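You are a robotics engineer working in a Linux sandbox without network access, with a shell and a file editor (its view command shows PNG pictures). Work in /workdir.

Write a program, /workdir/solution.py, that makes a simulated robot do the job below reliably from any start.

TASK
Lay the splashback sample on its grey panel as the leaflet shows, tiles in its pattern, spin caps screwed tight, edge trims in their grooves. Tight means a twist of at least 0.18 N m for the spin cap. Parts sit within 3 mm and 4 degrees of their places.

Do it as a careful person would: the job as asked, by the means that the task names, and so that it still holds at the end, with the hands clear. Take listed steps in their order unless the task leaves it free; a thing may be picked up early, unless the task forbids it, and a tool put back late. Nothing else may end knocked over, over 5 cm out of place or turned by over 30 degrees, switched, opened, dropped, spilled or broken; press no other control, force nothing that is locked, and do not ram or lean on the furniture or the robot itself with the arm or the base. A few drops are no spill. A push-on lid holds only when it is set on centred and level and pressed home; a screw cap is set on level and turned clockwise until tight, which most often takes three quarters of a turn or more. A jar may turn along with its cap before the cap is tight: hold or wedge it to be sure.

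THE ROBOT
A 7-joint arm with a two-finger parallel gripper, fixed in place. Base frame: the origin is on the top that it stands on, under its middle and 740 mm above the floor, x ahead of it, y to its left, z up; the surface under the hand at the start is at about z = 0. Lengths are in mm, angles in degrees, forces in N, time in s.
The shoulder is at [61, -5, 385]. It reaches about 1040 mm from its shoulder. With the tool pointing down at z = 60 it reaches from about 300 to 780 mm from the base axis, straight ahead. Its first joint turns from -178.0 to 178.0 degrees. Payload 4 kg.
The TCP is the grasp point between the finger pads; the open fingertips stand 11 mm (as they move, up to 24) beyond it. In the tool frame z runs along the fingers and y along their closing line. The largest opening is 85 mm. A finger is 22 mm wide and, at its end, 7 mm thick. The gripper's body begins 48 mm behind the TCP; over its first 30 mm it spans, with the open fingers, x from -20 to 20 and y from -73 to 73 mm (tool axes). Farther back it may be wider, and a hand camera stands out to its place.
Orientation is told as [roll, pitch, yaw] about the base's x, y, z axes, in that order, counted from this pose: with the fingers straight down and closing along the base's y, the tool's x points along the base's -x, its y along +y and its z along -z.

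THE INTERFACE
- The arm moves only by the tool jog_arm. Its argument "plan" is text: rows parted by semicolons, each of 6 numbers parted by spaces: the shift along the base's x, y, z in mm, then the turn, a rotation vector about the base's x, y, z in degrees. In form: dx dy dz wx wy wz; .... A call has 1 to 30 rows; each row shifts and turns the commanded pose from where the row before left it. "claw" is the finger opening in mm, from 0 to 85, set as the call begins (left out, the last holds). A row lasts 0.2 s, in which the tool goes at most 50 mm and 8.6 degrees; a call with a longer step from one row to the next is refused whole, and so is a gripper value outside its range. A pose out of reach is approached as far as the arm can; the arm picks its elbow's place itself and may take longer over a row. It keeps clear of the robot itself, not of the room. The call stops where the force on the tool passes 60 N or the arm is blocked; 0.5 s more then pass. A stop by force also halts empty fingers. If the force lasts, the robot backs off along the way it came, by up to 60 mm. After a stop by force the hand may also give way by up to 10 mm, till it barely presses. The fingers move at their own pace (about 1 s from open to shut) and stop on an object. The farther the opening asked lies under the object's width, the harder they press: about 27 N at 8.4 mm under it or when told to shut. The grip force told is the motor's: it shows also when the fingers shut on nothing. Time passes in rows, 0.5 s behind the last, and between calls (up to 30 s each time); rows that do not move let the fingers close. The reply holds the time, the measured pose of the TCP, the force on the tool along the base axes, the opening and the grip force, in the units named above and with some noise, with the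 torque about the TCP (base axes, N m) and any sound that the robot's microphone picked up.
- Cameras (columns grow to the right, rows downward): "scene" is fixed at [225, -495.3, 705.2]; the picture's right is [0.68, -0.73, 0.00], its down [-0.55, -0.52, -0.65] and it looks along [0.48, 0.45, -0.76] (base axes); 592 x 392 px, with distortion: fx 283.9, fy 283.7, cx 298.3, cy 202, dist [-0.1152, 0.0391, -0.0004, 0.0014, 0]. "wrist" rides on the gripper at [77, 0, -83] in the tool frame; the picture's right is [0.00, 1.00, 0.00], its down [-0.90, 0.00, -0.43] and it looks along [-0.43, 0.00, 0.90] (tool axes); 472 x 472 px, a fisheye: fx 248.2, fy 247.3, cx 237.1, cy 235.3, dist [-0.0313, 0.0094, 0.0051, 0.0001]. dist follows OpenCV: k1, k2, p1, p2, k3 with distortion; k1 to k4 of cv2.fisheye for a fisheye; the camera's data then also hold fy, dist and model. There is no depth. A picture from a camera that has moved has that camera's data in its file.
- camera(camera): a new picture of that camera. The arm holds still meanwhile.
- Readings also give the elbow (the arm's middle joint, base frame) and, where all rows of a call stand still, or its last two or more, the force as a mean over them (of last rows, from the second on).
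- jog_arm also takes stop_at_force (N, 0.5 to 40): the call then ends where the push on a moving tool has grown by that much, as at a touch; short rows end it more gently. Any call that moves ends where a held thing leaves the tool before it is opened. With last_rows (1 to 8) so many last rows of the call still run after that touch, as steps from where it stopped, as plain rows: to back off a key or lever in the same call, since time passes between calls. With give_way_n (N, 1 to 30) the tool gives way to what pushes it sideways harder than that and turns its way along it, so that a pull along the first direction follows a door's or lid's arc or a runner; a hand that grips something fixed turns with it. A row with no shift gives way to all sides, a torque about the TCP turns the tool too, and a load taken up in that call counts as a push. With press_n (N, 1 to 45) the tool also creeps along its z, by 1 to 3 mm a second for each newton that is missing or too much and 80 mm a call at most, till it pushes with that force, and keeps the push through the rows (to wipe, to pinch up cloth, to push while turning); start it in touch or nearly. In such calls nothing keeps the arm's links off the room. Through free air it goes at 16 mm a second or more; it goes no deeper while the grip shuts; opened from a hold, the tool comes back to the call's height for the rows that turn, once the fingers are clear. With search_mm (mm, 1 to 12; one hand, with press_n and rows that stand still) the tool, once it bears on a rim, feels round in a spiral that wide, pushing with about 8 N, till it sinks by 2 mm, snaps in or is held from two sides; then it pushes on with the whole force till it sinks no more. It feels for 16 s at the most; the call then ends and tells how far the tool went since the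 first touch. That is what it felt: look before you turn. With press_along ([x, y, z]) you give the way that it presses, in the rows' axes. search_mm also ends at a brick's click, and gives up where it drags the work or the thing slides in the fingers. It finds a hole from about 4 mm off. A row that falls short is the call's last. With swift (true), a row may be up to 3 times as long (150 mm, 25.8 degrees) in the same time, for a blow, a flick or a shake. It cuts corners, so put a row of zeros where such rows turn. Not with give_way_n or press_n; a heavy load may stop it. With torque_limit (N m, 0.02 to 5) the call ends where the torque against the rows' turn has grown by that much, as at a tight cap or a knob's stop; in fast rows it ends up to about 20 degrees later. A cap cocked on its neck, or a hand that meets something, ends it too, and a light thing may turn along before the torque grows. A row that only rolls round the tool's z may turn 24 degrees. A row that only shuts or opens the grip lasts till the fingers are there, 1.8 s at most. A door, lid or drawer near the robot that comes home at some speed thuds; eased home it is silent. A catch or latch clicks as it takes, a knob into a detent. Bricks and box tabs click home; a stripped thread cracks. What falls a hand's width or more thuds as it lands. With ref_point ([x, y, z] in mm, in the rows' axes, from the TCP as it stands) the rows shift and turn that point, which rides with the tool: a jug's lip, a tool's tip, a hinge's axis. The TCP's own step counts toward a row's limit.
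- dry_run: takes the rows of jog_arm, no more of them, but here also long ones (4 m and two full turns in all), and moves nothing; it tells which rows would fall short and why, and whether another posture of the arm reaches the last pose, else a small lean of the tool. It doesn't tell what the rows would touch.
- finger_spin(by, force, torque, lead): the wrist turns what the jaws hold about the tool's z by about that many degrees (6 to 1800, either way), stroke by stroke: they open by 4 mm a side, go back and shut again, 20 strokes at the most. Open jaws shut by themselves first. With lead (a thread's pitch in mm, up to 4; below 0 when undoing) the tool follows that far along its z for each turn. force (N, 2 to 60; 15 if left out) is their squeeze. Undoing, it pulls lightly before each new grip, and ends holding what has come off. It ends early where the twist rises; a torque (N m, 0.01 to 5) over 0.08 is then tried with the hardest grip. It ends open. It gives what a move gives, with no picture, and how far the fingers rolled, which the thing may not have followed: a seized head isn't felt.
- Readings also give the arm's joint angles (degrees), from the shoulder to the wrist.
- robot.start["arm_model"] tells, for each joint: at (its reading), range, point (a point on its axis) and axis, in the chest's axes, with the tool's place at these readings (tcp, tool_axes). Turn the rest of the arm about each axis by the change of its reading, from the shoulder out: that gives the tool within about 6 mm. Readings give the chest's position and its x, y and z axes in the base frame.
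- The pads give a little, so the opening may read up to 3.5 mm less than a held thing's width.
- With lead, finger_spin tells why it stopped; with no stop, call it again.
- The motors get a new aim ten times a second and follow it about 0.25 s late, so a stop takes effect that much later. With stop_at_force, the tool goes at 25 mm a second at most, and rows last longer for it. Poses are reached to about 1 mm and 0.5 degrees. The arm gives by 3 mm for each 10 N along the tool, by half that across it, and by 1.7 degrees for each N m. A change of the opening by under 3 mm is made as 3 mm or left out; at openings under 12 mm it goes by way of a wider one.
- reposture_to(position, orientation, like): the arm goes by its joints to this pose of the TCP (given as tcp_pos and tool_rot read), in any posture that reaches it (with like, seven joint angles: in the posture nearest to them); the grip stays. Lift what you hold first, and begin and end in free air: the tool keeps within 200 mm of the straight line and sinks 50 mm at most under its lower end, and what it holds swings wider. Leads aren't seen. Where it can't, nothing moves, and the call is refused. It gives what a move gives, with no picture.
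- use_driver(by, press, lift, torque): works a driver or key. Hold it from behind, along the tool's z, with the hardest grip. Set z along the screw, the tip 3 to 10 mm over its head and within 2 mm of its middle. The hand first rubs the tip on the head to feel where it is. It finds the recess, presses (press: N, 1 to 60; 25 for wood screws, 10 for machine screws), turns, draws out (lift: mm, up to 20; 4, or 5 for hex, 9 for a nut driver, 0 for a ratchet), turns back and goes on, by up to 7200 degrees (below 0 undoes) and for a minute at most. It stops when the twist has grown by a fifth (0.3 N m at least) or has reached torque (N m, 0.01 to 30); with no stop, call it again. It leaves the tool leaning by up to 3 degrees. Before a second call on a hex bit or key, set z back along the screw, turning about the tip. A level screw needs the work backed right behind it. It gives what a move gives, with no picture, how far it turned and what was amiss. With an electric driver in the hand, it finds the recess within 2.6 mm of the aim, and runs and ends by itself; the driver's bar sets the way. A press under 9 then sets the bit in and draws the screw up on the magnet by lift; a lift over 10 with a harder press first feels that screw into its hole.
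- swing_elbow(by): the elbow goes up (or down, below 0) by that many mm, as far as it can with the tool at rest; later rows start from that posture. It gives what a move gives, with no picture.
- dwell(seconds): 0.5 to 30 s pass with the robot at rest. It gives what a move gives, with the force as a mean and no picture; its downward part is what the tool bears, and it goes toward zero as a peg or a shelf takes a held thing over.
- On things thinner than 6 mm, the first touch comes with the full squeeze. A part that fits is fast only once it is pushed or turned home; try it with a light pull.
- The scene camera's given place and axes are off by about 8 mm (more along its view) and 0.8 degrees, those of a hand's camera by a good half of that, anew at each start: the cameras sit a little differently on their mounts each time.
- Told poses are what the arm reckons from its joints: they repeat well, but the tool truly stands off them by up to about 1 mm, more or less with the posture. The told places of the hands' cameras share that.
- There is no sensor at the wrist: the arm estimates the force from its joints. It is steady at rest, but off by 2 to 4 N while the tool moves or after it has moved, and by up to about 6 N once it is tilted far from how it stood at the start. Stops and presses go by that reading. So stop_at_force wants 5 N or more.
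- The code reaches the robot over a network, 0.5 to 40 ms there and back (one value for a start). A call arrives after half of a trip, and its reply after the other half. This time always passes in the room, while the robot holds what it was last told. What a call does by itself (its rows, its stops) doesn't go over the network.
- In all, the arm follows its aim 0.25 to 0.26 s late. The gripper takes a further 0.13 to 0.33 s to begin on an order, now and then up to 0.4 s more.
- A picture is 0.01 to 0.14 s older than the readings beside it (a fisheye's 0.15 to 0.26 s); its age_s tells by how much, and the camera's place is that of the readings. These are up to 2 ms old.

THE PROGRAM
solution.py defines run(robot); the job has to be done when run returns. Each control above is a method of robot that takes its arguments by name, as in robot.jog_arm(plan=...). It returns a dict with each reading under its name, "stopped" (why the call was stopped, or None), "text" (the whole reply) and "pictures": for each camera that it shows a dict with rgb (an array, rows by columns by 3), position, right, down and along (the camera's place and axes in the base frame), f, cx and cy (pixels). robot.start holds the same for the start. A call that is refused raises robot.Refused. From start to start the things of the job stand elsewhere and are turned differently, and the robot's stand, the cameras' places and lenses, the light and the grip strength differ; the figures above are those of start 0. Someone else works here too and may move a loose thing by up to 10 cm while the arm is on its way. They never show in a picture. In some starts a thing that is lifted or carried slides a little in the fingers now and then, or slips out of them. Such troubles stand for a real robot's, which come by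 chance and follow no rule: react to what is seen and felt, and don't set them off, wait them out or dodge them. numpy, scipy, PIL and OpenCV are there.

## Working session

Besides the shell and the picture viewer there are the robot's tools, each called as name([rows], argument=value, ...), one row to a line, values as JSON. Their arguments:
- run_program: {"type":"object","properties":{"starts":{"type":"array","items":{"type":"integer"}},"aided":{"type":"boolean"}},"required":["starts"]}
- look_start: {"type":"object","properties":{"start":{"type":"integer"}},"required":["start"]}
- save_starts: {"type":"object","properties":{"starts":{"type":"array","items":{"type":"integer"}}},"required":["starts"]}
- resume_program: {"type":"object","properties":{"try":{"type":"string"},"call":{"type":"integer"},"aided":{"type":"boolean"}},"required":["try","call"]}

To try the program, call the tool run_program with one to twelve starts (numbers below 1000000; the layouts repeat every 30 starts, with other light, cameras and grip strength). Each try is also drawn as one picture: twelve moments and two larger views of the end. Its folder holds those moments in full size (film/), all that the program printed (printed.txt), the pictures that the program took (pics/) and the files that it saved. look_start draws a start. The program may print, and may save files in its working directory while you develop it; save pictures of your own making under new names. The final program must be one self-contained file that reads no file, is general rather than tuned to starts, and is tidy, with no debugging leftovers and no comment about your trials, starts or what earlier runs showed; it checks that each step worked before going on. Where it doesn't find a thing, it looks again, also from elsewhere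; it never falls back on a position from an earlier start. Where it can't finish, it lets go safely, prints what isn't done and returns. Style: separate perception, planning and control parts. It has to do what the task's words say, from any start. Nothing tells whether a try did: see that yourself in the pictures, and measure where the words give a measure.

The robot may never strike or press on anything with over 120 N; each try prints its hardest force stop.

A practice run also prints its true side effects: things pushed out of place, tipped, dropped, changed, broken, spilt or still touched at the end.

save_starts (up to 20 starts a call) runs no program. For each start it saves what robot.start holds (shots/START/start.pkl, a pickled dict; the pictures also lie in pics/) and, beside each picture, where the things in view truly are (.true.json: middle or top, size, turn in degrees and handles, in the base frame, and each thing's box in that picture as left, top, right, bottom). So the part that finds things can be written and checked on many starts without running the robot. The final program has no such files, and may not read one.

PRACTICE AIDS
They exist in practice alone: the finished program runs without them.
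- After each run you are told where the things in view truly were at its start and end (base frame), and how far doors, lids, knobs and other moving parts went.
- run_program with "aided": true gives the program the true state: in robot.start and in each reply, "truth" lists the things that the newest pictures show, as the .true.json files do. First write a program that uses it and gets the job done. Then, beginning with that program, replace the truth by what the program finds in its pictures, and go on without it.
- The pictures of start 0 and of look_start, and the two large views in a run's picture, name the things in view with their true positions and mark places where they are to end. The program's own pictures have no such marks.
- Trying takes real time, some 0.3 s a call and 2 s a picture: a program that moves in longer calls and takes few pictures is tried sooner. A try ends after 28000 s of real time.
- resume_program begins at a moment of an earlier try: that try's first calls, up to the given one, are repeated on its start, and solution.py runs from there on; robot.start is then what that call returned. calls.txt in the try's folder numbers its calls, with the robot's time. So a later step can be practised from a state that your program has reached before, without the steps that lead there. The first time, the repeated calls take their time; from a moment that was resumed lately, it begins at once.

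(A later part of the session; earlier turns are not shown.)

```bash
cd /workdir && cat src/a_head.py src/b_shapes.py src/f_room.py
```

```text
"""Lay the splashback sample: posts, three rows of tiles, spin caps, edge trims.

Lengths are in mm, angles in degrees, poses are 4 x 4 matrices in the base frame.
The file has five parts: geometry, perception, planning, control and the job itself.
"""
import collections
import functools
import itertools

import cv2
import numpy as np
from scipy import ndimage
from scipy.optimize import least_squares, linear_sum_assignment
from scipy.spatial.transform import Rotation

# ======================================================================== geometry

X, Y, Z = np.eye(3)
TOOL_DOWN = np.diag([-1.0, 1.0, -1.0])


def unit(v):
    v = np.asarray(v, float)
    return v / (np.linalg.norm(v, axis=-1, keepdims=True) + 1e-12)


def turn(axis, degrees=1.0):
    """Rotation matrix for the rotation vector axis * degrees."""
    return Rotation.from_rotvec(np.asarray(axis, float) * degrees, degrees=True).as_matrix()


def turn_vector(R):
    return Rotation.from_matrix(R).as_rotvec(degrees=True)


def pose(p=(0, 0, 0), R=np.eye(3)):
    T = np.eye(4)
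    T[:3, :3], T[:3, 3] = R, p
    return T


def flat_pose(x, y, z, yaw):
    return pose((x, y, z), turn(Z, yaw))


def inverse(T):
    return pose(-T[:3, :3].T @ T[:3, 3], T[:3, :3].T)


def apply(T, points):
    return np.asarray(points, float) @ T[:3, :3].T + T[:3, 3]


def shifted(T, d):
    """The pose moved along the base axes."""
    return pose(T[:3, 3] + d, T[:3, :3])


def yaw_of(T):
    return np.degrees(np.arctan2(T[1, 0], T[0, 0]))


def tilt_of(T):
    return np.degrees(np.arccos(np.clip(T[2, 2], -1, 1)))


def difference(A, B):
    """Shift and rotation vector, in base axes, that take pose A to pose B."""
    return np.r_[B[:3, 3] - A[:3, 3], turn_vector(B[:3, :3] @ A[:3, :3].T)]


def apart(A, B):
    """Distance and angle between two poses."""
    d = difference(A, B)
    return np.linalg.norm(d[:3]), np.linalg.norm(d[3:])


def between(A, B, share):
    d = difference(A, B) * share
    return pose(A[:3, 3] + d[:3], turn(d[3:]) @ A[:3, :3])


def pointing_down(p, yaw):
    return pose(p, turn(Z, yaw) @ TOOL_DOWN)


def fingertip(gap):
    """How far the fingertips stand beyond the TCP; they swing forward as they shut."""
    return np.sqrt(57.15 ** 2 - (gap / 2 - 5.3) ** 2) - 32.4


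class Box:
    """A box: its pose and half its size."""
    CORNERS = np.array(list(itertools.product((-1, 1), repeat=3)), float)

    def __init__(self, T, half):
        self.T, self.half = T, np.array(half, float)
        reach = np.abs(T[:3, :3]) @ self.half
        self.low, self.high = T[:3, 3] - reach, T[:3, 3] + reach

    @staticmethod
    def span(x, y, z):
        ends = np.array([x, y, z], float)
        return Box(pose(ends.mean(1)), np.abs(ends[:, 1] - ends[:, 0]) / 2)

    @staticmethod
    def bar(a, b, width, thickness):
        """A bar between two points (y, z) of the plane x = 0."""
        d = np.subtract(b, a)
        R = turn(X, -np.degrees(np.arctan2(d[0], d[1])))
        return Box(pose(np.r_[0, np.add(a, b) / 2], R), (width / 2, thickness / 2, np.hypot(*d) / 2 + thickness / 2))

    def moved(self, T):
        return Box(T @ self.T, self.half)

    def grown(self, margin):
        return Box(self.T, self.half + margin)

    def corners(self):
        return apply(self.T, self.CORNERS * self.half)

    def _grid(self, step, bounds):
        ticks = [np.linspace(-1, 1, int(np.ceil(2 * h / step)) + 1) for h in self.half]
        grid = np.stack(np.meshgrid(*ticks), -1).reshape(-1, 3)
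        return apply(self.T, grid[np.sum(np.abs(grid) > 0.999, 1) >= bounds] * self.half)

    def outline(self, step):
        return self._grid(step, 2)

    def surface(self, step):
        return self._grid(step, 1)

    def distance(self, points):
        """Signed distance of the points from the box."""
        d = np.abs((points - self.T[:3, 3]) @ self.T[:3, :3]) - self.half
        return np.linalg.norm(np.maximum(d, 0), axis=-1) + np.minimum(d.max(-1), 0)

    def hides(self, points, eye):
        """Whether the box lies between the eye and each point."""
        local, eye = apply(inverse(self.T), points), apply(inverse(self.T), eye)
        half, ray = self.half - 0.15, eye - local + 1e-9
        a, b = (-half - local) / ray, (half - local) / ray
        return np.maximum(np.minimum(a, b).max(1), 0) < np.minimum(np.maximum(a, b).min(1), 1)


def clearance(points, boxes, enough=30.0):
    """The least distance of the points from the table and the boxes, or `enough` if it is more."""
    least = min(enough, points[:, 2].min())
    low, high = points.min(0), points.max(0)
    for box in boxes:
        margin = max(least, 0)
        if np.all(box.low - margin < high) and np.all(box.high + margin > low):
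            near = points[points[:, 2] < box.high[2] + margin]
            least = min(least, box.distance(near).min(initial=least))
    return least


CAMERA, CAMERA_AXIS = np.array([77.0, 0.0, -83.0]), np.array([-0.43, 0.0, 0.90])     # the hand's camera, in the tool frame


@functools.lru_cache(None)
def hand_boxes(gap):
    """The hand in the tool frame: pads, finger links, body, then the three things fixed to the wrist."""
    tip, y = fingertip(gap), gap / 2
    knuckle = np.array([y + 7.4, tip - 50])
    crank = np.array([65.0 + 3 * (85 - gap) / 85, -92 + 0.27 * (85 - gap)])
    boxes = []
    for s in (1, -1):
        mirror = np.array([s, 1])
        boxes += [Box.span((-11, 11), (s * y, s * (y + 7.3)), (tip - 38, tip)),
                  Box.span((-8, 8), (s * (y + 7), s * (y + 13.5)), (tip - 45, tip - 9)),
                  Box.bar(mirror * knuckle, mirror * (knuckle + [18, -7]), 30, 15),
                  Box.bar(mirror * knuckle, mirror * [12.7, -83], 39, 13),
                  Box.bar(mirror * (knuckle + [18, -7]), mirror * crank, 36, 14)]
    return boxes + [Box.span((-30, 30), (-43, 43), (-100, -68)), Box.span((-39, 39), (-45, 45), (-175, -84)),
                    Box.span((38, 104), (-24, 24), (-122, -72)), Box.span((-60, -38), (-30, 30), (-140, -82)),
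                    Box.span((38, 92), (-48, 48), (-185, -135))]


class Shape:
    """A rigid thing: boxes for its bulk, and points on the edges that a camera can see.

    Each edge point has a direction along the edge, the normals of its two faces, a direction in
    which the picture gets brighter, and one that leads into its first face if that is wide and of
    one colour. The last two are zero where they are not known.
    """

    def __init__(self, name, boxes, step=2.0):
        self.name, self.boxes, self.step = name, boxes, step
        self.hiders, self.bore = boxes, 0.0
        self.edges = np.zeros((0, 6, 3))
        self.rounded = np.zeros(0, bool)
        self.beyond = np.zeros((0, 3))      # points just off its ends, where its colour must stop
        self.ends = self.ridge = None       # of a trim, shapes with just the edges at its ends, and those of a tongue on its top
        self.ups = np.r_[np.eye(3), -np.eye(3)]     # the directions that may point up when it rests on a level floor

    def points(self):
        return np.concatenate([box.surface(5.0) for box in self.boxes])

    def middle(self):
        return (self.points.min(0) + self.points.max(0)) / 2

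    def stands_tall(self, T):
        return np.ptp(self.points @ T[2, :3]) > 90

    def skin(self, T):
        """Points well inside the faces that look up when the thing lies at the pose T."""
        axis = np.argmax(np.abs(T[2, :3]) * (1, 1, 2.5 if self.name == "tile" else 1))
        up, points = np.eye(3)[axis] * np.sign(T[2, axis]), []
        for box in self.boxes:
            inner = Box(box.T, np.maximum(box.half - 2.5, 0.01)).surface(max(4.0, box.half.max() / 6))
            height = inner @ up
            points.append(inner[height > height.max() - 0.1] + 2 * up)
        points = np.concatenate(points)
        return apply(T, points[np.hypot(*points[:, :2].T) >= self.bore])

    def slope(self, T):
        """The angle between the pose T and the nearest one in which the thing can rest on a level floor."""
        return np.degrees(np.arccos(min(np.max(self.ups @ T[2, :3]), 1)))

    def resting_turn(self, T):
        up = T[:3, :3] @ self.ups[np.argmax(self.ups @ T[2, :3])]
        return turn(unit(np.cross(up, Z)), self.slope(T)) @ T[:3, :3]

    def resting(self, R, x, y, floor):
        """The pose in which it is turned by R, with its middle over (x, y) and its lowest point on the floor."""
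        middle = R @ self.middle
        return pose((x - middle[0], y - middle[1], floor - np.min(self.points @ R[2])), R)

    def line(self, a, b, face=Z, other=Z, brighter=(0, 0, 0), inward=(0, 0, 0), rounded=False):
        a, b = np.array(a, float), np.array(b, float)
        count = max(1, int(round(np.linalg.norm(b - a) / self.step)))
        points = a + np.outer((np.arange(count) + 0.5) / count, b - a)
        rest = np.tile([unit(b - a), face, other, brighter, inward], (count, 1, 1))
        self.edges = np.r_[self.edges, np.concatenate([points[:, None], rest], 1)]
        self.rounded = np.r_[self.rounded, np.full(count, rounded)]

    def rectangle(self, x, y, z, dark=False, plain=False):
        """The outline of a flat mark, which may be darker than its surroundings, or wide and of one colour."""
        for s, u, v in zip((-1, 1), x, y):
            self.line((u, y[0], z), (u, y[1], z), brighter=dark * s * X, inward=plain * -s * X)
            self.line((x[0], v, z), (x[1], v, z), brighter=dark * s * Y, inward=plain * -s * Y)

    def box_edges(self, box, keep=lambda middle: True, bevel=0.0):
        """The box's edges; with a bevel, the two faces at an edge each end that much short of it."""
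        for axis, s, t in itertools.product(range(3), (-1, 1), (-1, 1)):
            along, u, v = np.roll(np.eye(3), -axis, 0) * [[1], [s], [t]]
            middle, reach = box.T[:3, 3] + (u + v) * box.half, along * (box.half - bevel)
            for face, other, inward in ((u, u, v), (v, v, u)) if bevel else ((u, v, u),):
                if keep(middle):
                    self.line(middle - bevel * inward - reach, middle - bevel * inward + reach, face, other)

    def visible(self, eye):
        """The edge points that show from the eye, which is given in the thing's frame."""
        sight = unit(eye - self.edges[:, 0])
        a, b = np.sum(sight * self.edges[:, 2], 1), np.sum(sight * self.edges[:, 3], 1)
        edges = self.edges.copy()
        edges[a < 0.25, 5] = 0
        edges = edges[np.where(self.rounded, a * b < 0, np.maximum(a, b) > 0.12)]
        for box in self.hiders:
            edges = edges[~box.hides(edges[:, 0], eye)]
        return edges


# The panel's frame lies in its top face: x along it, y from the worktop edge to the leaflet.
# A part's frame lies in the middle of its underside, with z up and x along its length.
PANEL_TOP, TRAY_TOP, POCKET, POCKET_DEPTH = 24.0, 9.0, 27.2, 5.0
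PITCH = np.array([104.0, 54.0])
POCKETS = [PITCH * (i, j) / 2 for j in (1, -1) for i in (-1, 1)]
SHORT_GROOVES, LONG_GROOVE, GROOVE_WIDTH = [(-161.1, -0.8), (161.1, -0.8)], (0, 85.9), 4.2
POST_HEIGHT, TILE_HEIGHT, CAP_HEIGHT, TRIM_HEIGHT, TONGUE = 43.0, 10.0, 24.8, 25.0, 5.0
BISCUIT = 3.0                       # a tile's sides are bare up to this height
UPSET = pose(Z * (TRIM_HEIGHT + TONGUE), turn(X, 180))      # leaves a trim's bar in place, with the tongue on its other side
SHEET = pose(R=turn(X, 60))         # the leaflet's face, from the middle of its foot


def panel_shape():
    shape = Shape("panel", [Box.span((-175, 175), (-105, 105), (-PANEL_TOP, 0))], 3.0)
    ends = np.array([-0.5, 0.5])
    for x, y in POCKETS:
        shape.rectangle(x + POCKET * ends, y + POCKET * ends, 0, dark=True)
    for x, y in SHORT_GROOVES:
        shape.rectangle(x + GROOVE_WIDTH * ends, y + 136.8 * ends, 0, dark=True)
    shape.rectangle(281.3 * ends, LONG_GROOVE[1] + GROOVE_WIDTH * ends, 0, dark=True)
    shape.rectangle((-55.4, 55.4), (-102.7, -88.2), 0)
    shape.step = 6.0
    shape.rectangle((-175.3, 175.3), (-105, 105.1), 0)
    return shape


def leaflet_shape():
    shape = Shape("leaflet", [], 10.0)
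    shape.rectangle((-214.5, 214.5), (0, 305), 0)
    shape.step = 3.0
    shape.rectangle((45, 161), (13, 82.5), 0, dark=True)
    shape.edges = shape.edges @ SHEET[:3, :3].T
    return shape


def post_shape():
    base, arm, tip, half, neck = Box.span((-13, 13), (-13, 13), (0, 4)), 7.0, 5.6, 1.5, POST_HEIGHT - 2.5
    shape = Shape("post", [base, Box.span((-arm, arm), (-half, half), (4, POST_HEIGHT)),
                           Box.span((-half, half), (-arm, arm), (4, POST_HEIGHT))], 1.2)
    shape.hiders = [base] + [Box(box.T, box.half - np.where(box.half > 2, 1.0, 0)) for box in shape.boxes[1:]]
    shape.ups = unit([Z] + [u - Z * (13 - arm) / (neck - 4) for u in (X, Y, -X, -Y)])
    shape.box_edges(base)
    for u, v in ((X, Y), (Y, X), (-X, Y), (-Y, X)):
        top = Z * POST_HEIGHT
        shape.line(u * tip - v * half + top, u * tip + v * half + top, Z, Z, -u)
        for side in (v, -v):
            shape.line((u + side) * half + top, u * tip + side * half + top, Z, Z, -side)
            shape.line(u * arm + side * half + Z * 4, u * arm + side * half + Z * neck, u, side)
    return shape


def cap_shape():
    shape = Shape("cap", [Box(flat_pose(0, 0, CAP_HEIGHT / 2, yaw), (13.2, 4.6, CAP_HEIGHT / 2)) for yaw in (0, 45, 90, 135)], 3.0)
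    shape.hiders, shape.bore = [], 9.0
    count = 32
    for angle in np.arange(count) * 360 / count:
        out, before, after = (turn(Z, angle + k * 180 / count) @ X for k in (0, -1, 1))
        side = np.cross(Z, out)
        for up, z in ((Z, CAP_HEIGHT), (-Z, 0)):
            shape.line(out * 13.55 - side + Z * z, out * 13.55 + side + Z * z, up, out)
            shape.line(out * 8.4 - side + Z * z, out * 8.4 + side + Z * z, up, up, out)
        shape.line(out * 13.8, out * 13.8 + Z * CAP_HEIGHT, before, after, rounded=True)
    return shape


def tile_shape():
    shape = Shape("tile", [Box.span((-50, 50), (-25, 25), (0, TILE_HEIGHT))], 2.5)
    shape.box_edges(shape.boxes[0], lambda middle: 1 < middle[2] < TILE_HEIGHT - 1, bevel=0.3)
    for out, along in ((X * 49.6, Y * 24.6), (-X * 49.6, Y * 24.6), (Y * 24.6, X * 49.6), (-Y * 24.6, X * 49.6)):
        for z, face, inward in ((TILE_HEIGHT - 0.15, Z, -out), (BISCUIT, out, 0 * out), (0.15, -Z, -out)):
            middle = out + Z * z + unit(out) * 0.3 * (z < TILE_HEIGHT - 1)
            shape.line(middle - along, middle + along, unit(face), unit(out), inward=unit(inward))
    return shape


def trim_shape(name, length, tongue):
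    shape = Shape(name, [Box.span((-length / 2, length / 2), (-6, 6), (TONGUE, TRIM_HEIGHT)),
                         Box.span((-tongue / 2, tongue / 2), (-1.5, 1.5), (0, TONGUE))], 2.5)
    shape.box_edges(shape.boxes[0], bevel=0.35)
    shape.box_edges(shape.boxes[1], lambda middle: middle[2] < TONGUE - 1)
    shape.beyond = np.array([(s * (length / 2 + d), 0, 20) for s in (-1, 1) for d in (7, 12, 17)])
< truncated lines 348-551 >
...hape, T, np.zeros((1, 3)), [view], paint)[0] for view in views)[-2:])
    panel = PANEL.boxes[0].moved(shifted(room.panel, -Z * POCKET_DEPTH * (paint == "grey")))
    sunk = -min(clearance(apply(T, np.r_[shape.points, [shape.middle]]), room.part_boxes(but) + [panel]), 0)
    if shape.ends:
        score *= np.clip(1.5 - 2.5 * seen_through(shape, T, views, room), 0, 1)
    if shape.ends and abs(T[2, 2]) > 0.9:       # on edge, it looks much the same either way up
        tongue_up = fit(shape.ridge, T if T[2, 2] > 0 else T @ UPSET, views, SLIDING, (2, 1.5), 20)[1] > 0.22
        score *= 1 if tongue_up == (T[2, 2] < 0) else 0.65
    glare = 0.3 * (shape is TILE and but is not None)      # a known tile may look white in places
    return T, score * np.clip(colour / 0.8 + glare, 0, 1) * np.clip(1.6 - sunk / 4, 0, 1)


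def supported(shape, T, room, but):
    """Whether a thing at the pose T touches other things on all sides of its middle, without sinking into them."""
    points, middle = apply(T, shape.points), apply(T, shape.middle)
    gaps = np.min([points[:, 2]] + [box.distance(points) for box in room.floors() + room.hiders(middle, but, 160)], 0)
    around = (points[gaps < 2.5] - middle) @ np.array([turn(Z, a) @ X for a in range(0, 360, 30)]).T
    return gaps.min() > -2.5 and around.max(0, initial=-99).min() > -3


def settle(kind, T, score, views, room, but=None, others=()):
    """Parts mostly lie flat on a known level. That is tried near the pose T and near the others, and taken unless T is clearly better."""
    shape, fits = KIT[kind][0], []
    for start in (start for start in (T, *others) if shape.slope(start) < (25 if shape.ends else 9)):
        middle = apply(start, shape.middle)
        for guess in (shape.resting(shape.resting_turn(start), *middle[:2], level) for level in room.levels(middle, 12)):
            if abs(apply(guess, shape.middle)[2] - middle[2]) < 8:
                flat, flat_score = judge(kind, guess, views, room, but, RISING, (4, 2, 1.5), np.array([0.02, 0.02, 6, 0.02]))
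                rise = flat[2, 3] - guess[2, 3]
                fits.append((shifted(flat, -Z * rise), flat_score * np.clip(1.4 - abs(rise) / 4, 0, 1)))
    flat, flat_score = max(fits, key=lambda result: result[1], default=(T, 0))
    leans = shape.slope(T) > 9 or abs(T[2, 0]) > 0.02 if shape.ends else shape.slope(T) > 3
    if flat_score > (0.85 if leans and supported(shape, T, room, but) else 0.7) * score:
        T, score = flat, max(score, flat_score)
    if shape is CAP and 10 < tilt_of(T) < 170:      # it has no front: its y is taken to be level
        side = unit(np.cross(Z, T[:3, 2]))
        T = pose(T[:3, 3], np.c_[np.cross(side, T[:3, 2]), side, T[:3, 2]])
    return T, score


def identify(kind, paint, points, views, room, any_way):
    """The best pose of a part of that kind that makes a patch of the paint, given as points, and its score."""
    shape = KIT[kind][0]
    middle, heading, (length, _) = main_axis(points)
    views, size = facing(views, middle, 3), np.ptp(shape.points[:, 0])
    along, across = (max(12, abs(size - length) / 2 + 8) if size > 50 else 12), (21 if shape is TILE else 12)
    levels = np.array(room.levels(middle + Z * 20 * any_way, size / 2 + 8), float)
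    shifts = lattice(np.arange(-along, along + 1, 3), np.arange(-across, across + 1, 3 if shape is TILE else 2), levels) @ turn(Z, heading).T
    best = (None, 0.0)
    for turns in fallen(heading, paint == "bare") if any_way else attitudes(shape, heading):
        if views and best[1] < 0.5:
            guesses = search(shape, [shape.resting(R, *middle[:2], 0) for R in turns], shifts, views[:2], 16 if any_way else 5, paint)
            best = max([best] + [judge(kind, T, views, room) for T in guesses], key=lambda result: result[1])
    return settle(kind, *best, views, room) if best[1] else best


def patches(view, paint, room):
    """The patches of a paint that lie on the bench, each as points on the table's plane."""
    mask = view.paints[paint]
    if paint == "grey":
        outline = view.project(PANEL.boxes[0].moved(room.panel).grown(2).outline(10))
        on_panel = cv2.fillConvexPoly(np.zeros(mask.shape, np.uint8), cv2.convexHull(np.round(outline).astype(np.int32)), 1)
        green = view.rgb[..., 1].astype(np.uint8)
        mask = mask * ((on_panel == 0) | (green > 1.13 * cv2.medianBlur(green, 61)))
    eye, found = view.pose[:3, 3], []
    for pixels in blobs(cv2.morphologyEx(mask, cv2.MORPH_OPEN, np.ones((4, 4), np.uint8)), 40):
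        points = view.ground(pixels[::len(pixels) // 400 + 1], 0.0)
        hidden = np.any([box.grown(4).hides(points, eye) for box in ROBOT_STAND + room.furniture()], 0)
        keep = ~hidden & (BENCH.moved(room.leaflet).distance(points) < 0) & (unit(eye - points)[:, 2] > 0.55)
        if keep.mean() > 0.3:
            cut = sample(cv2.erode(view.clear, np.ones((7, 7)), borderValue=0), pixels).min() < 1 or not keep.all()
            found.append((cut, np.linalg.norm(points.mean(0) - eye), points[keep], len(pixels) / len(points), eye))
    return found


def discover(views, room, paint, kinds, any_way=False):
    """Add to the room those parts of the kinds that show the paint in the pictures and are not known yet.

    With `any_way` a tile is sought that has fallen, and may lie on top of others.
    """
    failed = []
    for *_, points, pixels_each, eye in sorted((p for view in views for p in patches(view, paint, room)), key=lambda p: p[:2]):
        while not any_way or (room.missing(kinds[0]) > 0 and len(failed) < 4):
            known = [box for part in room.parts if not any_way or part.paint == paint for box in part.boxes()]
            near = [box.grown(4) for box in known if box.distance(points).min() < 70]
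            points = points[~np.any([box.hides(points, eye) for box in near] + [np.zeros(len(points))], 0)]
            area = len(points) * pixels_each * (np.linalg.norm(points.mean(0) - eye) / 248) ** 2 if len(points) > 8 else 0
            if area < (1200 if KIT[kinds[0]][0] is TILE else 220):
                break
            floor = room.levels(points.mean(0), 1)[-1]
            raised = eye + (points - eye) * (1 - (floor + 16) / eye[2])
            middle, _, (length, _) = main_axis(raised)
            if sum(np.linalg.norm(middle - other) < 15 for other in failed) > 1:
                break
            fits = [(kind, *identify(kind, paint, raised, views, room, any_way)) for kind in kinds
                    if paint != "grey" or (length > 70) != (kind == "post") or 55 < length < 110]
            kind, T, score = max(fits, key=lambda result: result[2], default=(None, None, 0))
            if score < SURE * (1.5 if any_way else 1) or not room.add(Part(kind, T, score), views):
                failed.append(middle)
                break


def paint_share(part, views, room):
    """The largest share of the part's place that shows its colour in a picture; 0 where that colour may be something else's."""
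    if part.paint == "grey" and (room.on_panel(part) or part.shape.stands_tall(part.T)):
        return 0.0
    return max(painted(part.shape, part.T, np.zeros((1, 3)), [view], part.paint)[0] for view in views)


def study(trim, views, room):
    """Work out anew how a trim lies, and which one it is, from pictures taken all round it; returns False if it is not there."""
    heading, sections, results = yaw_of(trim.T), [], []
    across = lattice([0], np.arange(-18, 19, 1.5), np.arange(0, max(27, trim.middle[2] + 9), 3)) @ turn(Z, heading).T
    for roll in range(0, 360, 45):
        poses = [trim.shape.resting(turn(Z, heading + d) @ turn(X, roll), *trim.middle[:2], 0) for d in (-1.4, -0.7, 0, 0.7, 1.4)]
        sections.append(fit(trim.shape, search(trim.shape, poses, across, views, 1, "grey")[0], views)[0])
    open_to = [part for part in room.parts if part is trim or part.doubtful]
    for kind in ("long trim", "short trim") if trim.doubtful else [trim.kind]:
        if kind == trim.kind or room.missing(kind) + sum(part.kind == kind for part in open_to) > 0:
            shape, along = KIT[kind][0], np.arange(-115, 116) if trim.doubtful else np.arange(-40, 41)
            guesses = [search(shape.ends, [T], np.outer(along, T[:3, 0]), views, 1, "grey")[0] for T in sections]
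            fits = sorted((judge(kind, T, views, room, open_to) for T in guesses), key=lambda result: -result[1])
            T, score = settle(kind, *fits[0], views, room, open_to, [fits[0][0] @ UPSET] + [T for T, _ in fits[1:4]])
            results.append((score * (0.3 + max(painted(shape, T, np.zeros((1, 3)), views, "grey", 1.0)[0], 0)), score, kind, T))
    _, score, kind, T = max(results, key=lambda result: result[0])
    if score < SURE:
        return False
    trim.kind, trim.T, trim.score, trim.doubtful = kind, T, score, False
    for other in open_to:
        if other is not trim and clearance(apply(other.T, other.shape.points) + Z * 50, [trim.boxes()[0].moved(pose(Z * 50))]) < -2:
            room.forget(other)
    return True


def track_trim(trim, views, room):
    """A trim mirrors its surroundings, so from a few pictures only a level shift is believed; of one on end, only a shift across the view."""
    if trim.shape.stands_tall(trim.T):
        across = unit(np.cross(Z, trim.middle - views[0].pose[:3, 3]))
        T, score = fit(trim.shape, trim.T, views, np.r_[across, 0, 0, 0][None], stiffness=0.3)
    else:
        T, score = judge(trim.kind, trim.T, views, room, trim, SLIDING, stiffness=np.array([0.1, 0.1, 0.5]))
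    trim.T = T if score >= SURE and apart(T, trim.T)[0] < 5 else trim.T
    trim.studied &= score >= 0.8 * SURE
    return score >= 0.8 * SURE or paint_share(trim, views, room) > 0.5


def track(part, views, room, also=()):
    """Bring a part's pose up to date, looking near it and near the poses `also`; returns False if the pictures show that it is no longer there."""
    seen = [view for view in facing(views, part.middle, 4) if room.in_sight(part, view)][:3]
    if not seen:
        return True
    if part.shape.ends:
        return track_trim(part, seen, room)
    near = [part.T, *also] + search(part.shape, [part.T], lattice(np.arange(-7.5, 8, 1.5), np.arange(-7.5, 8, 1.5), [0]), seen, 1, part.paint)
    T, score = max((judge(part.kind, guess, seen, room, part) for guess in near), key=lambda result: result[1])
    if score < 0.5 and part.shape in (POST, CAP):       # it may have been tipped
        tipped = [part.T @ pose(R=turn(Z, heading) @ turn(X, tip) @ turn(Z, -heading)) for heading in range(0, 360, 45) for tip in (9, 18)]
        guesses = search(part.shape, tipped, lattice(range(-6, 7, 2), range(-6, 7, 2), (0, 2, 4, 6)), seen, 3)
        T, score = max([(T, score)] + [judge(part.kind, guess, seen, room, part) for guess in guesses], key=lambda result: result[1])
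    T, score = settle(part.kind, T, score, seen, room, part, near)
    if score >= SURE and (len(seen) > 1 or score > 1.5 * fit(part.shape, part.T, seen, SLIDING, (1.5,), 50)[1]):
        part.T, part.score = T, score
        return True
    return fit(part.shape, part.T, seen, SLIDING, (2, 1.5))[1] >= 0.8 * SURE or paint_share(part, seen, room) > 0.8


def review(views, room):
    """Bring the loose parts up to date with new pictures: forget those that are gone, add those that have come."""
    for part in room.loose():
        if not track(part, views, room):
            room.forget(part)
    for paint in ("blue", "green", "red", "cream", "grey"):
        discover(views, room, paint, [kind for kind in KIT if KIT[kind][1] == paint])
    for kind in [kind for kind in room.dropped if KIT[kind][0] is TILE]:
        discover(views, room, kind, [kind], True)
        discover(views, room, "bare", [kind], True)
    room.dropped = [kind for kind in room.dropped if room.missing(kind) > 0]


def relocate(shape, T, views, hiders=()):
    """The pose of a tray or the panel, and the score. If it is not clearly where it was, it is sought a hand's width around."""
    kept = fit(shape, T, views, SLIDING, (6, 3, 2), hiders=hiders)
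    if kept[1] > 0.48:
        return kept
    poses = [T @ flat_pose(0, 0, 0, yaw) for yaw in np.arange(-36, 37, 1.5)]
    guesses = search(shape, poses, lattice(range(-120, 121, 4), range(-120, 121, 4), [0]), views, 4, points=100)
    moved = best_fit(shape, guesses, views, free=SLIDING, reaches=(6, 3, 2), hiders=hiders)
    return moved if moved[1] > max(1.3 * kept[1], 0.4) else kept


def track_panel(views, room, hiders=()):
    """The panel's pose as the pictures show it, and the score."""
    hiders = list(hiders) + [box for part in room.loose() if room.on_panel(part) for box in part.boxes()]
    rough, score = relocate(room.sample(), room.panel, views, hiders)
    placed = [box.moved(rough @ inverse(room.panel)) for part in room.parts if part.slot for box in part.boxes()]
    return fit(PANEL, rough, views, RISING, (2, 1.5), np.array([0.5, 0.5, 3, 2]), hiders + placed)[0], score


def track_trays(views, room, point):
    """Bring the pose of the tray under the point up to date, if there is one."""
    for n, (shape, T) in enumerate(room.trays):
        if shape.boxes[0].moved(T).distance(point) < 30:
            hiders = ROBOT_STAND + room.furniture()
            T, score = relocate(shape, T, views, hiders)
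            room.trays[n] = (shape, T) if score > SURE else room.trays[n]


def in_hand(part, grasp, view):
    """The grasp as the picture shows it, and its score. Between the pads a part can only slide and swivel.

    One picture hardly tells how deep and how level a grey part sits; of these only a clear swivel is believed.
    """
    axes, believed, grey = np.kron(np.eye(2), view.tool[:3, :3].T), view.tool @ inverse(grasp), part.paint == "grey"
    kept = fit(part.shape, believed, [view], axes, (3, 2, 1.5), np.array([1.5, 3, 5 + 55 * grey, 8, 4 + 56 * grey, 6]))
    pads = view.tool @ pose(Z * 15)
    poses = [pads @ pose(R=turn(Y, a)) @ inverse(pads) @ believed for a in range(-42, 43, 3)]
    shifts = lattice(np.arange(-14, 15, 2), [0], np.arange(-4, 15, 2)) @ axes[:3, :3]
    guesses = [believed] + search(part.shape, poses, shifts, [view], 3, part.paint)
    slid = best_fit(part.shape, guesses, [view], free=axes, stiffness=np.array([0.05, 2, 0.05, 5, 0.1, 5]))
    clear = apart(slid[0], believed)[1] > 10 and slid[1] > max(1.3 * kept[1], 0.4) if grey else slid[1] > 1.15 * kept[1] + 0.03
    T, score = slid if clear else kept
    return inverse(T) @ view.tool, score


def on_tongue(part, grasp, view, panel):
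    """The grasp of a trim that stands with its tongue on the panel, whose pose is taken from the same picture."""
    held = view.tool @ inverse(grasp)
    level = part.shape.resting(turn(Z, yaw_of(held)), *apply(held, part.shape.middle)[:2], panel[2, 3])
    T, _ = fit(part.shape, level, [view], SLIDING, (3, 2, 1.5), np.array([0.5, 0.5, 3]))
    return inverse(shifted(T, Z * (PANEL_TOP - panel[2, 3]))) @ view.tool
```

```bash
cd /workdir && sed -n 255,280p src/b_shapes.py && sed -n 1,185p src/f_room.py
```

```text
    shape.box_edges(shape.boxes[0], bevel=0.35)
    shape.box_edges(shape.boxes[1], lambda middle: middle[2] < TONGUE - 1)
    shape.beyond = np.array([(s * (length / 2 + d), 0, 20) for s in (-1, 1) for d in (7, 12, 17)])
    shape.ends = Shape("ends", shape.boxes, 0.7)
    shape.ends.box_edges(shape.boxes[0], bevel=0.35)
    edges = shape.ends.edges[np.abs(shape.ends.edges[:, 0, 0]) > length / 2 - 5]
    shape.ends.edges, shape.ends.rounded = edges, np.zeros(len(edges), bool)
    shape.ridge = Shape("ridge", [], 2.5)
    for y in (-1.5, 1.5):
        shape.ridge.line((-tongue / 2, y, TRIM_HEIGHT + TONGUE), (tongue / 2, y, TRIM_HEIGHT + TONGUE))
    return shape


def tray_shape(racks):
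    shape = Shape("tray", [Box.span((-114.5, 114.5), (-167.5, 167.5), (0, TRAY_TOP))], 4.0)
    shape.box_edges(shape.boxes[0], lambda middle: middle[2] > TRAY_TOP - 1)
    for x, y in racks:      # two rails, and between them the level at which a trim's tongue hangs
        shape.boxes += [Box.span((x - 7.5, x + 7.5), y, (TRAY_TOP, TRAY_TOP + 6)), Box.span((x - 2, x + 2), y, (TRAY_TOP, TRAY_TOP + 1))]
    return shape


PANEL, LEAFLET, POST, CAP, TILE = panel_shape(), leaflet_shape(), post_shape(), cap_shape(), tile_shape()
SHORT_TRIM, LONG_TRIM = trim_shape("short trim", 156, 136), trim_shape("long trim", 300, 280)
TILE_TRAY, PARTS_TRAY = tray_shape([]), tray_shape([(7, (-10, 110)), (52, (-110, 10)), (97, (-130, 130))])


KIT = {"blue": (TILE, "blue", 3), "green": (TILE, "green", 3), "cream": (TILE, "cream", 3), "cap": (CAP, "red", 4),
       "long trim": (LONG_TRIM, "grey", 1), "short trim": (SHORT_TRIM, "grey", 2), "post": (POST, "grey", 4)}
ROBOT_STAND = [Box.span((-100, 123), (-131, 220), (76, 103)), Box.span((-105, 105), (-105, 105), (0, 76)),
               Box.span((-90, -20), (137, 207), (0, 900)), Box.span((-85, 115), (-85, 85), (0, 330))]
LEAFLET_SHEET = Box.span((-218, 218), (0, 310), (-25, 1)).moved(SHEET)
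FURNITURE = [LEAFLET_SHEET, Box.span((-218, 218), (60, 240), (0, 105)), Box.span((-260, 420), (215, 800), (0, 450))]
BEHIND_ROBOT = Box.span((-1500, 1500), (-1500, -680), (0, 1500))
BENCH = Box.span((-565, 620), (-600, 195), (-50, 80))      # these four in the leaflet's frame


def paint_of(kind, T):
    """The paint that a part at the pose T shows from above."""
    return "bare" if KIT[kind][0] is TILE and T[2, 2] < -0.35 else KIT[kind][1]


class Part:
    """A part of the kit and where it is. `slot` is the place in the sample that it fills, if it does."""

    def __init__(self, kind, T, score):
        self.kind, self.T, self.score, self.slot = kind, T, score, None
        self.tried = []         # the grasps that have been tried on it as it lies
        self.studied = False    # whether it has been looked at from all sides since it was last touched
        self.doubtful = bool(self.shape.ends)       # what looks like a trim from afar may be the other one, or none

    @property
    def shape(self):
        return KIT[self.kind][0]

    @property
    def paint(self):
        return paint_of(self.kind, self.T)

    @property
    def middle(self):
        return apply(self.T, self.shape.middle)

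    def boxes(self):
        return [box.moved(self.T) for box in self.shape.boxes]


class Room:
    """What is known of the things around the robot."""

    def __init__(self):
        self.panel = self.leaflet = None
        self.trays, self.parts = [], []
        self.phantoms = []              # what looked like a part, though the fingers or a closer look found nothing there
        self.dropped = []               # the kinds of the parts that have been lost from sight, the latest first
        self.unexplored = 275.0         # below this height there may be things that are not known yet

    def move_panel(self, T):
        T = shifted(T, Z * (PANEL_TOP - T[2, 3]))
        for part in self.parts:
            if part.slot:
                part.T = T @ inverse(self.panel) @ part.T
        self.panel = T

    def sample(self):
        """The shape of the panel with the tiles that are laid on it."""
        shape, placed = Shape("sample", PANEL.boxes), [part for part in self.parts if part.slot]
        shape.hiders = [box.moved(part.slot.local) for part in placed for box in part.shape.hiders or part.shape.boxes[:1]]
        shape.step, shape.edges, shape.rounded = 8.0, PANEL.edges, PANEL.rounded
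        for x, y in (part.slot.local[:2, 3] for part in placed if part.shape is TILE):
            shape.rectangle((x - 49.55, x + 49.55), (y - 24.55, y + 24.55), TILE_HEIGHT, plain=True)
        return shape

    def furniture(self):
        return [] if self.leaflet is None else [box.moved(self.leaflet) for box in FURNITURE]

    def tall_things(self):
        return self.furniture() + [box for box in self.part_boxes() if box.high[2] > 120]

    def floors(self):
        things = self.trays + ([] if self.panel is None else [(PANEL, self.panel)])
        return [box.moved(T) for shape, T in things for box in shape.boxes]

    def part_boxes(self, but=None):
        """The boxes of all parts but one, or but those of a list."""
        return [box for part in self.parts if part not in (but if isinstance(but, list) else [but]) for box in part.boxes()]

    def loose(self, kind=None):
        return [part for part in self.parts if not part.slot and kind in (None, part.kind)]

    def heights(self, but):
        """A function that gives, for points, the height of the highest thing at that place."""
        image = np.zeros((1000, 1000), np.float32)
        for box in sorted(ROBOT_STAND + self.furniture() + self.floors() + self.part_boxes(but), key=lambda box: box.high[2]):
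            cv2.fillConvexPoly(image, cv2.convexHull(np.round(box.corners()[:, :2] / 2 + 500).astype(np.int32)), float(box.high[2]))
        return lambda points: sample(image, np.round(points[..., :2] / 2 + 500))

    def obstacles(self, but=None):
        unknown = [] if self.leaflet is None else [BEHIND_ROBOT.moved(self.leaflet)]
        if self.unexplored:
            unknown.append(Box.span((-2000, 2000), (-2000, 2000), (0, self.unexplored)))
        return ROBOT_STAND + self.furniture() + self.floors() + self.part_boxes(but) + unknown

    def levels(self, point, reach):
        """The heights of what a thing near the point may rest on."""
        tiles = [box for part in self.parts if part.shape is TILE and tilt_of(part.T) < 2 for box in part.boxes() if box.high[2] < point[2] + 2]
        boxes = [box for box in self.floors() + tiles if box.distance(np.r_[point[:2], box.T[2, 3]]) < reach]
        covered = any(box.grown((-reach, -reach, 1)).distance(np.r_[point[:2], box.high[2]]) < 0 for box in boxes)
        sunk = np.linalg.norm(np.array(POCKETS + SHORT_GROOVES + [LONG_GROOVE]) - apply(inverse(self.panel), point)[:2], axis=1).min() < 8
        return sorted({round(box.high[2]) for box in boxes} | (set() if covered else {0}) | ({PANEL_TOP - POCKET_DEPTH} if sunk else set()))

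    def on_panel(self, part):
        return np.all(np.abs(apply(inverse(self.panel) @ part.T, part.shape.points))[:, :2] < PANEL.boxes[0].half[:2], 1).any()

    def missing(self, kind):
        return KIT[kind][2] - sum(part.kind == kind for part in self.parts)

    def forget(self, part):
        self.parts = [other for other in self.parts if other is not part]
        self.dropped = [part.kind] + [kind for kind in self.dropped if kind != part.kind]

    def add(self, part, views):
        """Take in a part. If the kit is complete already, it must be a known one that has been moved here from near by."""
        def distance(other):
            return np.linalg.norm(other.middle - part.middle)

        if any(other.kind == part.kind and other.boxes()[0].distance(part.middle) < 12 for other in self.phantoms):
            return False
        if self.missing(part.kind) <= 0:
            stale = [other for other in self.loose(part.kind) if distance(other) < 130 and not any(self.in_sight(other, view) for view in views)]
            if part.score < 0.42 or not stale:
                return False
            self.parts.remove(min(stale, key=distance))
        self.parts.append(part)
        return True

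    def in_sight(self, part, view):
        """Whether the picture shows most of the part, from near by and from above."""
        points, eye = part.shape.skin(part.T), view.pose[:3, 3]
        if part.shape.stands_tall(part.T):
            return np.mean(view.shows(apply(part.T, part.shape.points))) > 0.3 and np.linalg.norm(eye - part.middle) < 300
        hidden = np.any([box.hides(points, eye) for box in self.hiders(part.middle, part)], 0)
        return np.mean(view.shows(points) & ~hidden) > 0.5 and unit(eye - part.middle)[2] > 0.5

    def hiders(self, point, but=None, reach=60):
        near = [box for box in self.part_boxes(but) if box.distance(point) < reach]
        return near + ROBOT_STAND[:1] + self.furniture()[:1]


def attitudes(shape, heading):
    """The ways in which a part may be turned: first the usual ones, then the rare ones."""
    def turned(headings, tips, rolls=(0,)):
        return [turn(Z, a) @ turn(X, b) @ turn(Z, c) for a in headings for b in tips for c in rolls]

    if shape is TILE:
        return turned(heading + np.arange(0, 180, 6), [0]), \
            turned(heading + np.arange(0, 180, 10), (-15, 15)) + turned(heading + np.arange(0, 180, 10), (-12, 12), [90])
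    if shape is POST:
        return turned(range(0, 90, 10), [0]), \
            turned(range(0, 360, 12), (99, 85)) + turned(range(0, 360, 20), (25, 60), (0, 30, 60))
    if shape is CAP:
        return turned([0], [0]), turned(range(0, 180, 12), [90]) + turned(range(0, 360, 30), (25, 60))
    return turned(heading + np.arange(-3, 3.1, 1), (0, 90, -90)), turned(heading + np.arange(-6, 6.1, 1.5), (180, 45, -45, 135, -135))


def fallen(heading, face_down):
    """All the ways in which a tile may come to lie after a fall, as one list."""
    tips = [(0, 0)] + list(itertools.product(range(0, 360, 45), (10, 22, 35, 48, 62, 78)))
    return [[turn(Z, heading + yaw) @ turn(turn(Z, axis) @ X, tip) @ turn(X, 180 * face_down) for yaw in range(0, 180, 9) for axis, tip in tips]]


def seen_through(shape, T, views, room):
    """The share of the panel's marks that show although a thing at the pose T would hide them."""
    found, count = 0.0, 10
    for view in views:
        relative = inverse(view.pose) @ room.panel
        marks = Matches(view, PANEL, relative, 1.5)
        hidden = shape.boxes[0].moved(T).grown(-1).hides(apply(room.panel, marks.points), view.pose[:3, 3])
        found, count = found + np.sum(marks.weight * hidden * (np.abs(marks.errors(relative)) < 0.8)), count + hidden.sum()
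    return found / count


def judge(kind, T, views, room, but=None, free=ANY_WAY, reaches=(5, 3, 2, 1.5), stiffness=0.02):
    """Fit a part of that kind near the pose T; returns its pose and a score from its edges and its colour."""
    shape, paint = KIT[kind][0], paint_of(kind, T)
    point = apply(T, shape.middle)
    T, score = fit(shape, T, views, free, reaches, stiffness, room.hiders(point, but, 60 + np.ptp(shape.points[:, 0]) / 2))
    colour = np.mean(sorted(painted(shape, T, np.zeros((1, 3)), [view], paint)[0] for view in views)[-2:])
    panel = PANEL.boxes[0].moved(shifted(room.panel, -Z * POCKET_DEPTH * (paint == "grey")))
    sunk = -min(clearance(apply(T, np.r_[shape.points, [shape.middle]]), room.part_boxes(but) + [panel]), 0)
```

```bash
cd /workdir && sed -n 1,260p src/r_job.py
```

```text
# ========================================================================= the job

SURVEY = ((-300, -290), (-430, -130), (-290, -60), (0, -290), (260, -330), (410, -280), (300, -140), (440, -50), (300, 10))
FARTHER = ((-430, -300), (-330, 60), (-120, -150), (120, -150), (130, -320), (540, -170), (300, -440), (-330, -440), (420, 100), (-480, 30))
THREAD, CAP_WIDTH, TWIST = 3.0, 27.3, 0.35      # the cap's pitch and width, and the torque in N m at which its last strokes end
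PATIENCE = 25                                   # steps for one place


class Job:
    def __init__(self, robot):
        self.room = Room()
        router = Router(Kinematics(robot.start), self.room)
        self.planner, self.arm = Planner(router), Arm(robot, router)
        self.slots, self.taken_from = [], None

    # ---- getting to know the bench

    def find_work(self):
        """Find the panel and the leaflet, and read the pattern."""
        arm, room = self.arm, self.room
        arm.follow([shifted(arm.aim, Z * max(0, 340 - arm.aim[2, 3]))], claw=85.0)
        for bearing in (0, 40, -40, 80, -80):
            panel, score = find_panel([arm.look_at(turn(Z, bearing) @ X * 370, 430)])
            if score < SURE:
                continue
            views = []
            for x, y in ((-70, 70), (90, 70), (100, 140), (-20, 0)):
                views.append(arm.look_at(apply(panel, (x, y, -PANEL_TOP)), 400))
                panel, score = calibrate(views, panel)
                if score < SURE:
                    break
                leaflet, score = find_leaflet(views, panel)
                pattern = read_pattern(views, leaflet)
                if len(views) > 1 and score > SURE and pattern:
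                    room.panel, room.leaflet, room.unexplored, self.slots = panel, leaflet, 64.0, slots_for(pattern)
                    return
        raise Trouble("the panel and the leaflet were not found")

    def calibrate(self):
        arm, room = self.arm, self.room
        stations = ((60, 0, 0), (40, -20, -45), (0, 20, -90), (-40, -20, -135), (-60, 0, 180))
        views = [arm.look_at(apply(room.panel, (x, y, 0)), 165, [yaw_of(room.panel) + yaw]) for x, y, yaw in stations]
        room.panel, score = calibrate(views, room.panel)
        arm.optics.grey = chroma(shade(views, apply(room.panel, lattice(range(-140, 141, 10), range(-70, 71, 10), [0]))))
        trace("calibrate", score, difference(np.eye(4), arm.optics.mount), room.panel[:3, 3], yaw_of(room.panel))

    def survey(self):
        arm, room = self.arm, self.room
        heading = yaw_of(room.leaflet)
        views = [arm.look_at(apply(room.leaflet, (x, y, 0)), 270, [heading, heading + 180]) for x, y in SURVEY]
        room.trays = [(shape, find_tray(shape, views, room.leaflet, side)[0]) for shape, side in ((TILE_TRAY, -1), (PARTS_TRAY, 1))]
        review(views, room)
        room.unexplored = 0.0
        trace("survey", {k: room.missing(k) for k in KIT if room.missing(k)})

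    def look_around(self, point, height=210.0):
        """Two pictures of the point, from different sides."""
        first = self.arm.look_at(point + Z * 10, height)
        side = unit(np.cross(Z, point)) * 45
        return [first, self.arm.look_at(point + side * np.sign(side @ (point - first.pose[:3, 3]) + 1e-6), height - 30, [yaw_of(first.tool) + d for d in (90, 270)])]

    def examine(self, part):
        """Look closely at a part, a trim from its sides and ends; returns whether it is there. If not, it is forgotten."""
        part.studied = True
        if part.shape.ends:
            end, point = part.shape.points[:, 0].max() + 40, part.middle + Z * 5
            stations = [(yaw_of(part.T) + turned, distance) for turned, distance in ((0, end), (90, 55), (180, end), (270, 55))]
            views = [self.arm.look_at(point - turn(Z, yaw) @ X * distance, 155, [yaw]) for yaw, distance in stations]
            there = study(part, views, self.room)
        else:
            there = track(part, self.look_around(part.middle, 170), self.room)
        trace("examined", part.kind, there, part.score, part.middle, tilt_of(part.T), true_near(part.middle, part.kind.split()[-1]))
        if not there:
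            self.room.forget(part)
            self.room.phantoms += [part] * part.doubtful
        return there

    def inspect(self):
        """Look at the sample: find the panel if it has been moved, and take note of the parts that are no longer in their places."""
        room = self.room
        views = [self.arm.look_at(apply(room.panel, (x, 0, 0)), 215) for x in (-70, 70, 0)]
        panel, score = track_panel(views, room)
        if score < SURE:
            raise Trouble("the panel is not in sight")
        room.move_panel(panel)
        review(views, room)
        for part in [part for part in room.parts if part.slot and part.kind != "cap"]:
            if not (track(part, views, room) and part.slot.holds(part.T, room.panel)):
                trace("DOUBT", part.slot.name, part.slot.offset(part.T, room.panel))
                part.T = room.panel @ part.slot.local
                if self.examine(part) and not part.slot.holds(part.T, room.panel, 1.15):
                    trace("OUT", part.slot.name, part.slot.offset(part.T, room.panel))
                    part.slot = None
            if part.slot:
                part.T = room.panel @ part.slot.local

    def find(self, kind):
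        """Make sure that a loose part of the kind is known, looking farther and farther from where the hand is."""
        room, here = self.room, self.arm.tool[:3, 3] * (1, 1, 0)
        stations = sorted(apply(room.leaflet, [(x, y, 0) for x, y in SURVEY + FARTHER]), key=lambda point: np.linalg.norm(point - here))
        for point in stations:
            for part in sorted(room.loose(), key=lambda part: -part.score):
                if part in room.parts and part.shape.ends and not part.studied and not part.shape.stands_tall(part.T) \
                        and (part.kind == kind or room.on_panel(part) or (part.doubtful and "trim" in kind)):
                    self.examine(part)
            if room.loose(kind):
                return
            review(self.look_around(point, 250), room)
        room.phantoms.clear()

    # ---- taking and putting down

    def pick(self, plan):
        """Take the part, after a close look at it; returns the plan as it stands after that look."""
        arm, room, planner, part = self.arm, self.room, self.planner, plan.part
        arm.grip(85)
        views = [] if part.shape.ends else [arm.look_at(part.middle, 180, [yaw_of(plan.pick.tool) + 180 + d for d in (45, -45)])]
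        for _ in range(3):
            arm.travel([plan.pick.posture])
            views.append(arm.look())
            before = part.T
            if not (track(part, views[-1:], room) and track(part, views, room)):
                room.forget(part)
                raise Trouble(f"the {part.shape.name} is no longer where it was")
            trace("pick", part.kind, part.middle, tilt_of(part.T), part.score, difference(before, part.T), true_near(part.middle, part.kind.split()[-1]))
            same = planner.transfers(part, planner.picks(part, part.T, arm.joints, [plan.grasp]), plan.goal)
            plan = next(iter(same or planner.transfers(part, planner.picks(part, part.T, arm.joints), plan.goal)), None)
            if not plan:
                raise Trouble(f"the {part.shape.name} cannot be taken as planned")
            if np.abs(plan.pick.posture - arm.joints).max() < 12:
                break
        part.tried, part.studied = part.tried + [plan.grasp], False
        arm.grip(plan.pick.opening)
        arm.move(shifted(plan.pick.tool, plan.pick.way))
        arm.feel(-plan.pick.way, 9.0, 5.0)
        if apart(arm.tool, plan.pick.tool)[0] > 3.5:
            raise Trouble(f"the fingers met something on their way to the {part.shape.name}")
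        arm.grip(0)
        if arm.gap < 2 or arm.gap > plan.grasp.width + 2.5:
            if arm.gap < 2 and part.paint == "grey" and room.on_panel(part):
                room.phantoms.append(part)
            if part in room.phantoms or part.shape.stands_tall(part.T):
                room.forget(part)
            raise Trouble(f"the fingers did not shut on the {part.shape.name}")
        if arm.gap < plan.grasp.width - 2.5:        # held by some edge: that will do to bring it into the open
            plan = plan._replace(grasp=plan.grasp._replace(width=arm.gap, exact=False), goal=planner.parking(part, [part.shape.resting_turn(part.T)]))
            if arm.feel(Z * 6, 6.0, 2.0):
                raise Trouble(f"the fingers hold something other than the {part.shape.name}")
        room.parts.remove(part)
        arm.part, arm.grasp, self.taken_from, part.tried = part, plan.grasp, part.T, []
        arm.move(shifted(arm.aim, Z * 12), shifted(arm.aim, plan.pick.way + Z * 5), step=8.0)
        return plan

    def sight(self):
        """Look at the held part; returns the picture and whether the part has moved in the fingers."""
        arm, view = self.arm, self.arm.look()
        H, score = in_hand(arm.part, arm.grasp.H, view)
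        distance, angle = apart(inverse(H), inverse(arm.grasp.H))
        trace("sight", score, difference(inverse(arm.grasp.H), inverse(H)))
        if score > 0.7 * SURE:
            arm.grasp = arm.grasp._replace(H=H)
        arm.part.T = view.tool @ inverse(arm.grasp.H)
        return view, score > 0.7 * SURE and (distance > 5 or angle > 4)

    def carry(self, goal):
        """Bring the held part to the start of its way down to the goal; returns that transfer and a picture from there."""
        arm = self.arm
        self.sight()
        for _ in range(3):
            here = Stop(arm.tool, None, arm.joints, arm.gap)
            plans = self.planner.transfers(arm.part, [(0, arm.grasp, here)], goal, 3)
            if not plans:
                break
            arm.travel(plan.place.posture for plan in plans)
            view, moved = self.sight()
            if not moved:
                return min(plans, key=lambda plan: np.abs(plan.place.posture - arm.joints).max()), view
        raise Trouble(f"the {arm.part.shape.name} cannot be put down as it is held")

    def release(self, stop):
        """Let go of the held part where it is and draw back; returns the part."""
        arm, part = self.arm, self.arm.part
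        part.T = arm.tool @ inverse(arm.grasp.H)
        self.room.parts.append(part)
        arm.let_go(stop.opening)
        arm.move(shifted(arm.aim, stop.way), step=8.0)
        arm.grip(85)
        return part

    def put_down(self, goal):
        """Set the held part on a free place. If it cannot rest as it is held, see where it falls."""
        arm = self.arm
        plan, _ = self.carry(goal)
        arm.move(shifted(plan.target @ arm.grasp.H, Z * 28))
        self.sight()
        arm.move(shifted(plan.target @ arm.grasp.H, Z * 22), step=6.0)
        tall = arm.part.shape.stands_tall(plan.target)
        arm.feel(-Z * (62 if tall else 32), 6.0, 2.0)
        part = self.release(plan.place)
        if part.shape.slope(plan.target) > 2 or (abs(part.T[2, 3] - plan.target[2, 3]) > 6 and not tall):
            self.room.forget(part)
            review(self.look_around(part.middle * (1, 1, 0)), self.room)
        else:
            part.T = shifted(plan.target, (part.T - plan.target)[:3, 3] * (1, 1, 0))
        trace("put down", part.kind, part.middle, true_near(part.middle))

    def poke(self, stop, way, force, shift=0 * Z):
        """From the stop, push along the way with the shut fingertips, drag what they press on by the shift, and draw back."""
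        arm = self.arm
        arm.grip(0)
        arm.travel([stop.posture])
        arm.move(shifted(stop.tool, Z * 20))
        arm.home_in(stop.tool)
        arm.feel(way, force, 1.5)
        if shift.any():
            arm.wipe(shift)
        back = shifted(arm.aim, -unit(way) * min(np.linalg.norm(way), 12))
        arm.move(back, shifted(back, stop.way), step=8.0)
        arm.grip(85)

    def shove(self, plan):
        """Push or drag a part toward where it can be taken."""
        part, before = plan.part, plan.part.middle
        if not self.examine(part) or np.linalg.norm(part.middle - before) > 2.5:
            return
        shift = (plan.way + plan.shift) * (1, 1, 0)
        self.planner.shoves.append((before, unit(shift)))
        self.poke(plan.stop, plan.way, 6.0 if plan.shift.any() else 10.0, plan.shift)
        self.room.forget(part)
        review(self.look_around(part.middle + shift), self.room)
        trace("shoved", part.kind, plan.way, plan.shift, [(p.middle.round(1), true_near(p.middle)) for p in self.room.loose(part.kind)])

    # ---- fitting parts into the sample

    def aim_at(self, view):
        """The panel's pose as the picture shows it. Part and panel are measured in one picture, so that the camera's errors cancel."""
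        panel, score = track_panel([view], self.room, [box.grown(1.5) for box in self.arm.part.boxes()])
        trace("panel", score, difference(self.room.panel, panel))
        if score < 0.7 * SURE:
            raise Trouble("the panel is no longer where it was")
        self.room.move_panel(panel)
        return panel

    def hover(self, slot):
        """Bring the held part over its place, following the panel if it has been moved; returns the transfer, and its target on the panel."""
        for _ in range(3):
            before = self.room.panel
            plan, view = self.carry(slot.goal(before))
            self.aim_at(view)
            if apart(before @ slot.local, self.room.panel @ slot.local)[0] < 8:
                return plan, inverse(before) @ plan.target
        raise Trouble("the panel does not keep its place")

    def take_aim(self, slot, local):
        """Measure the held part against the panel from close by.

        A trim hides its groove, so it is set down beside it. That also levels it and tells how deep it sits in the fingers.
        """
```

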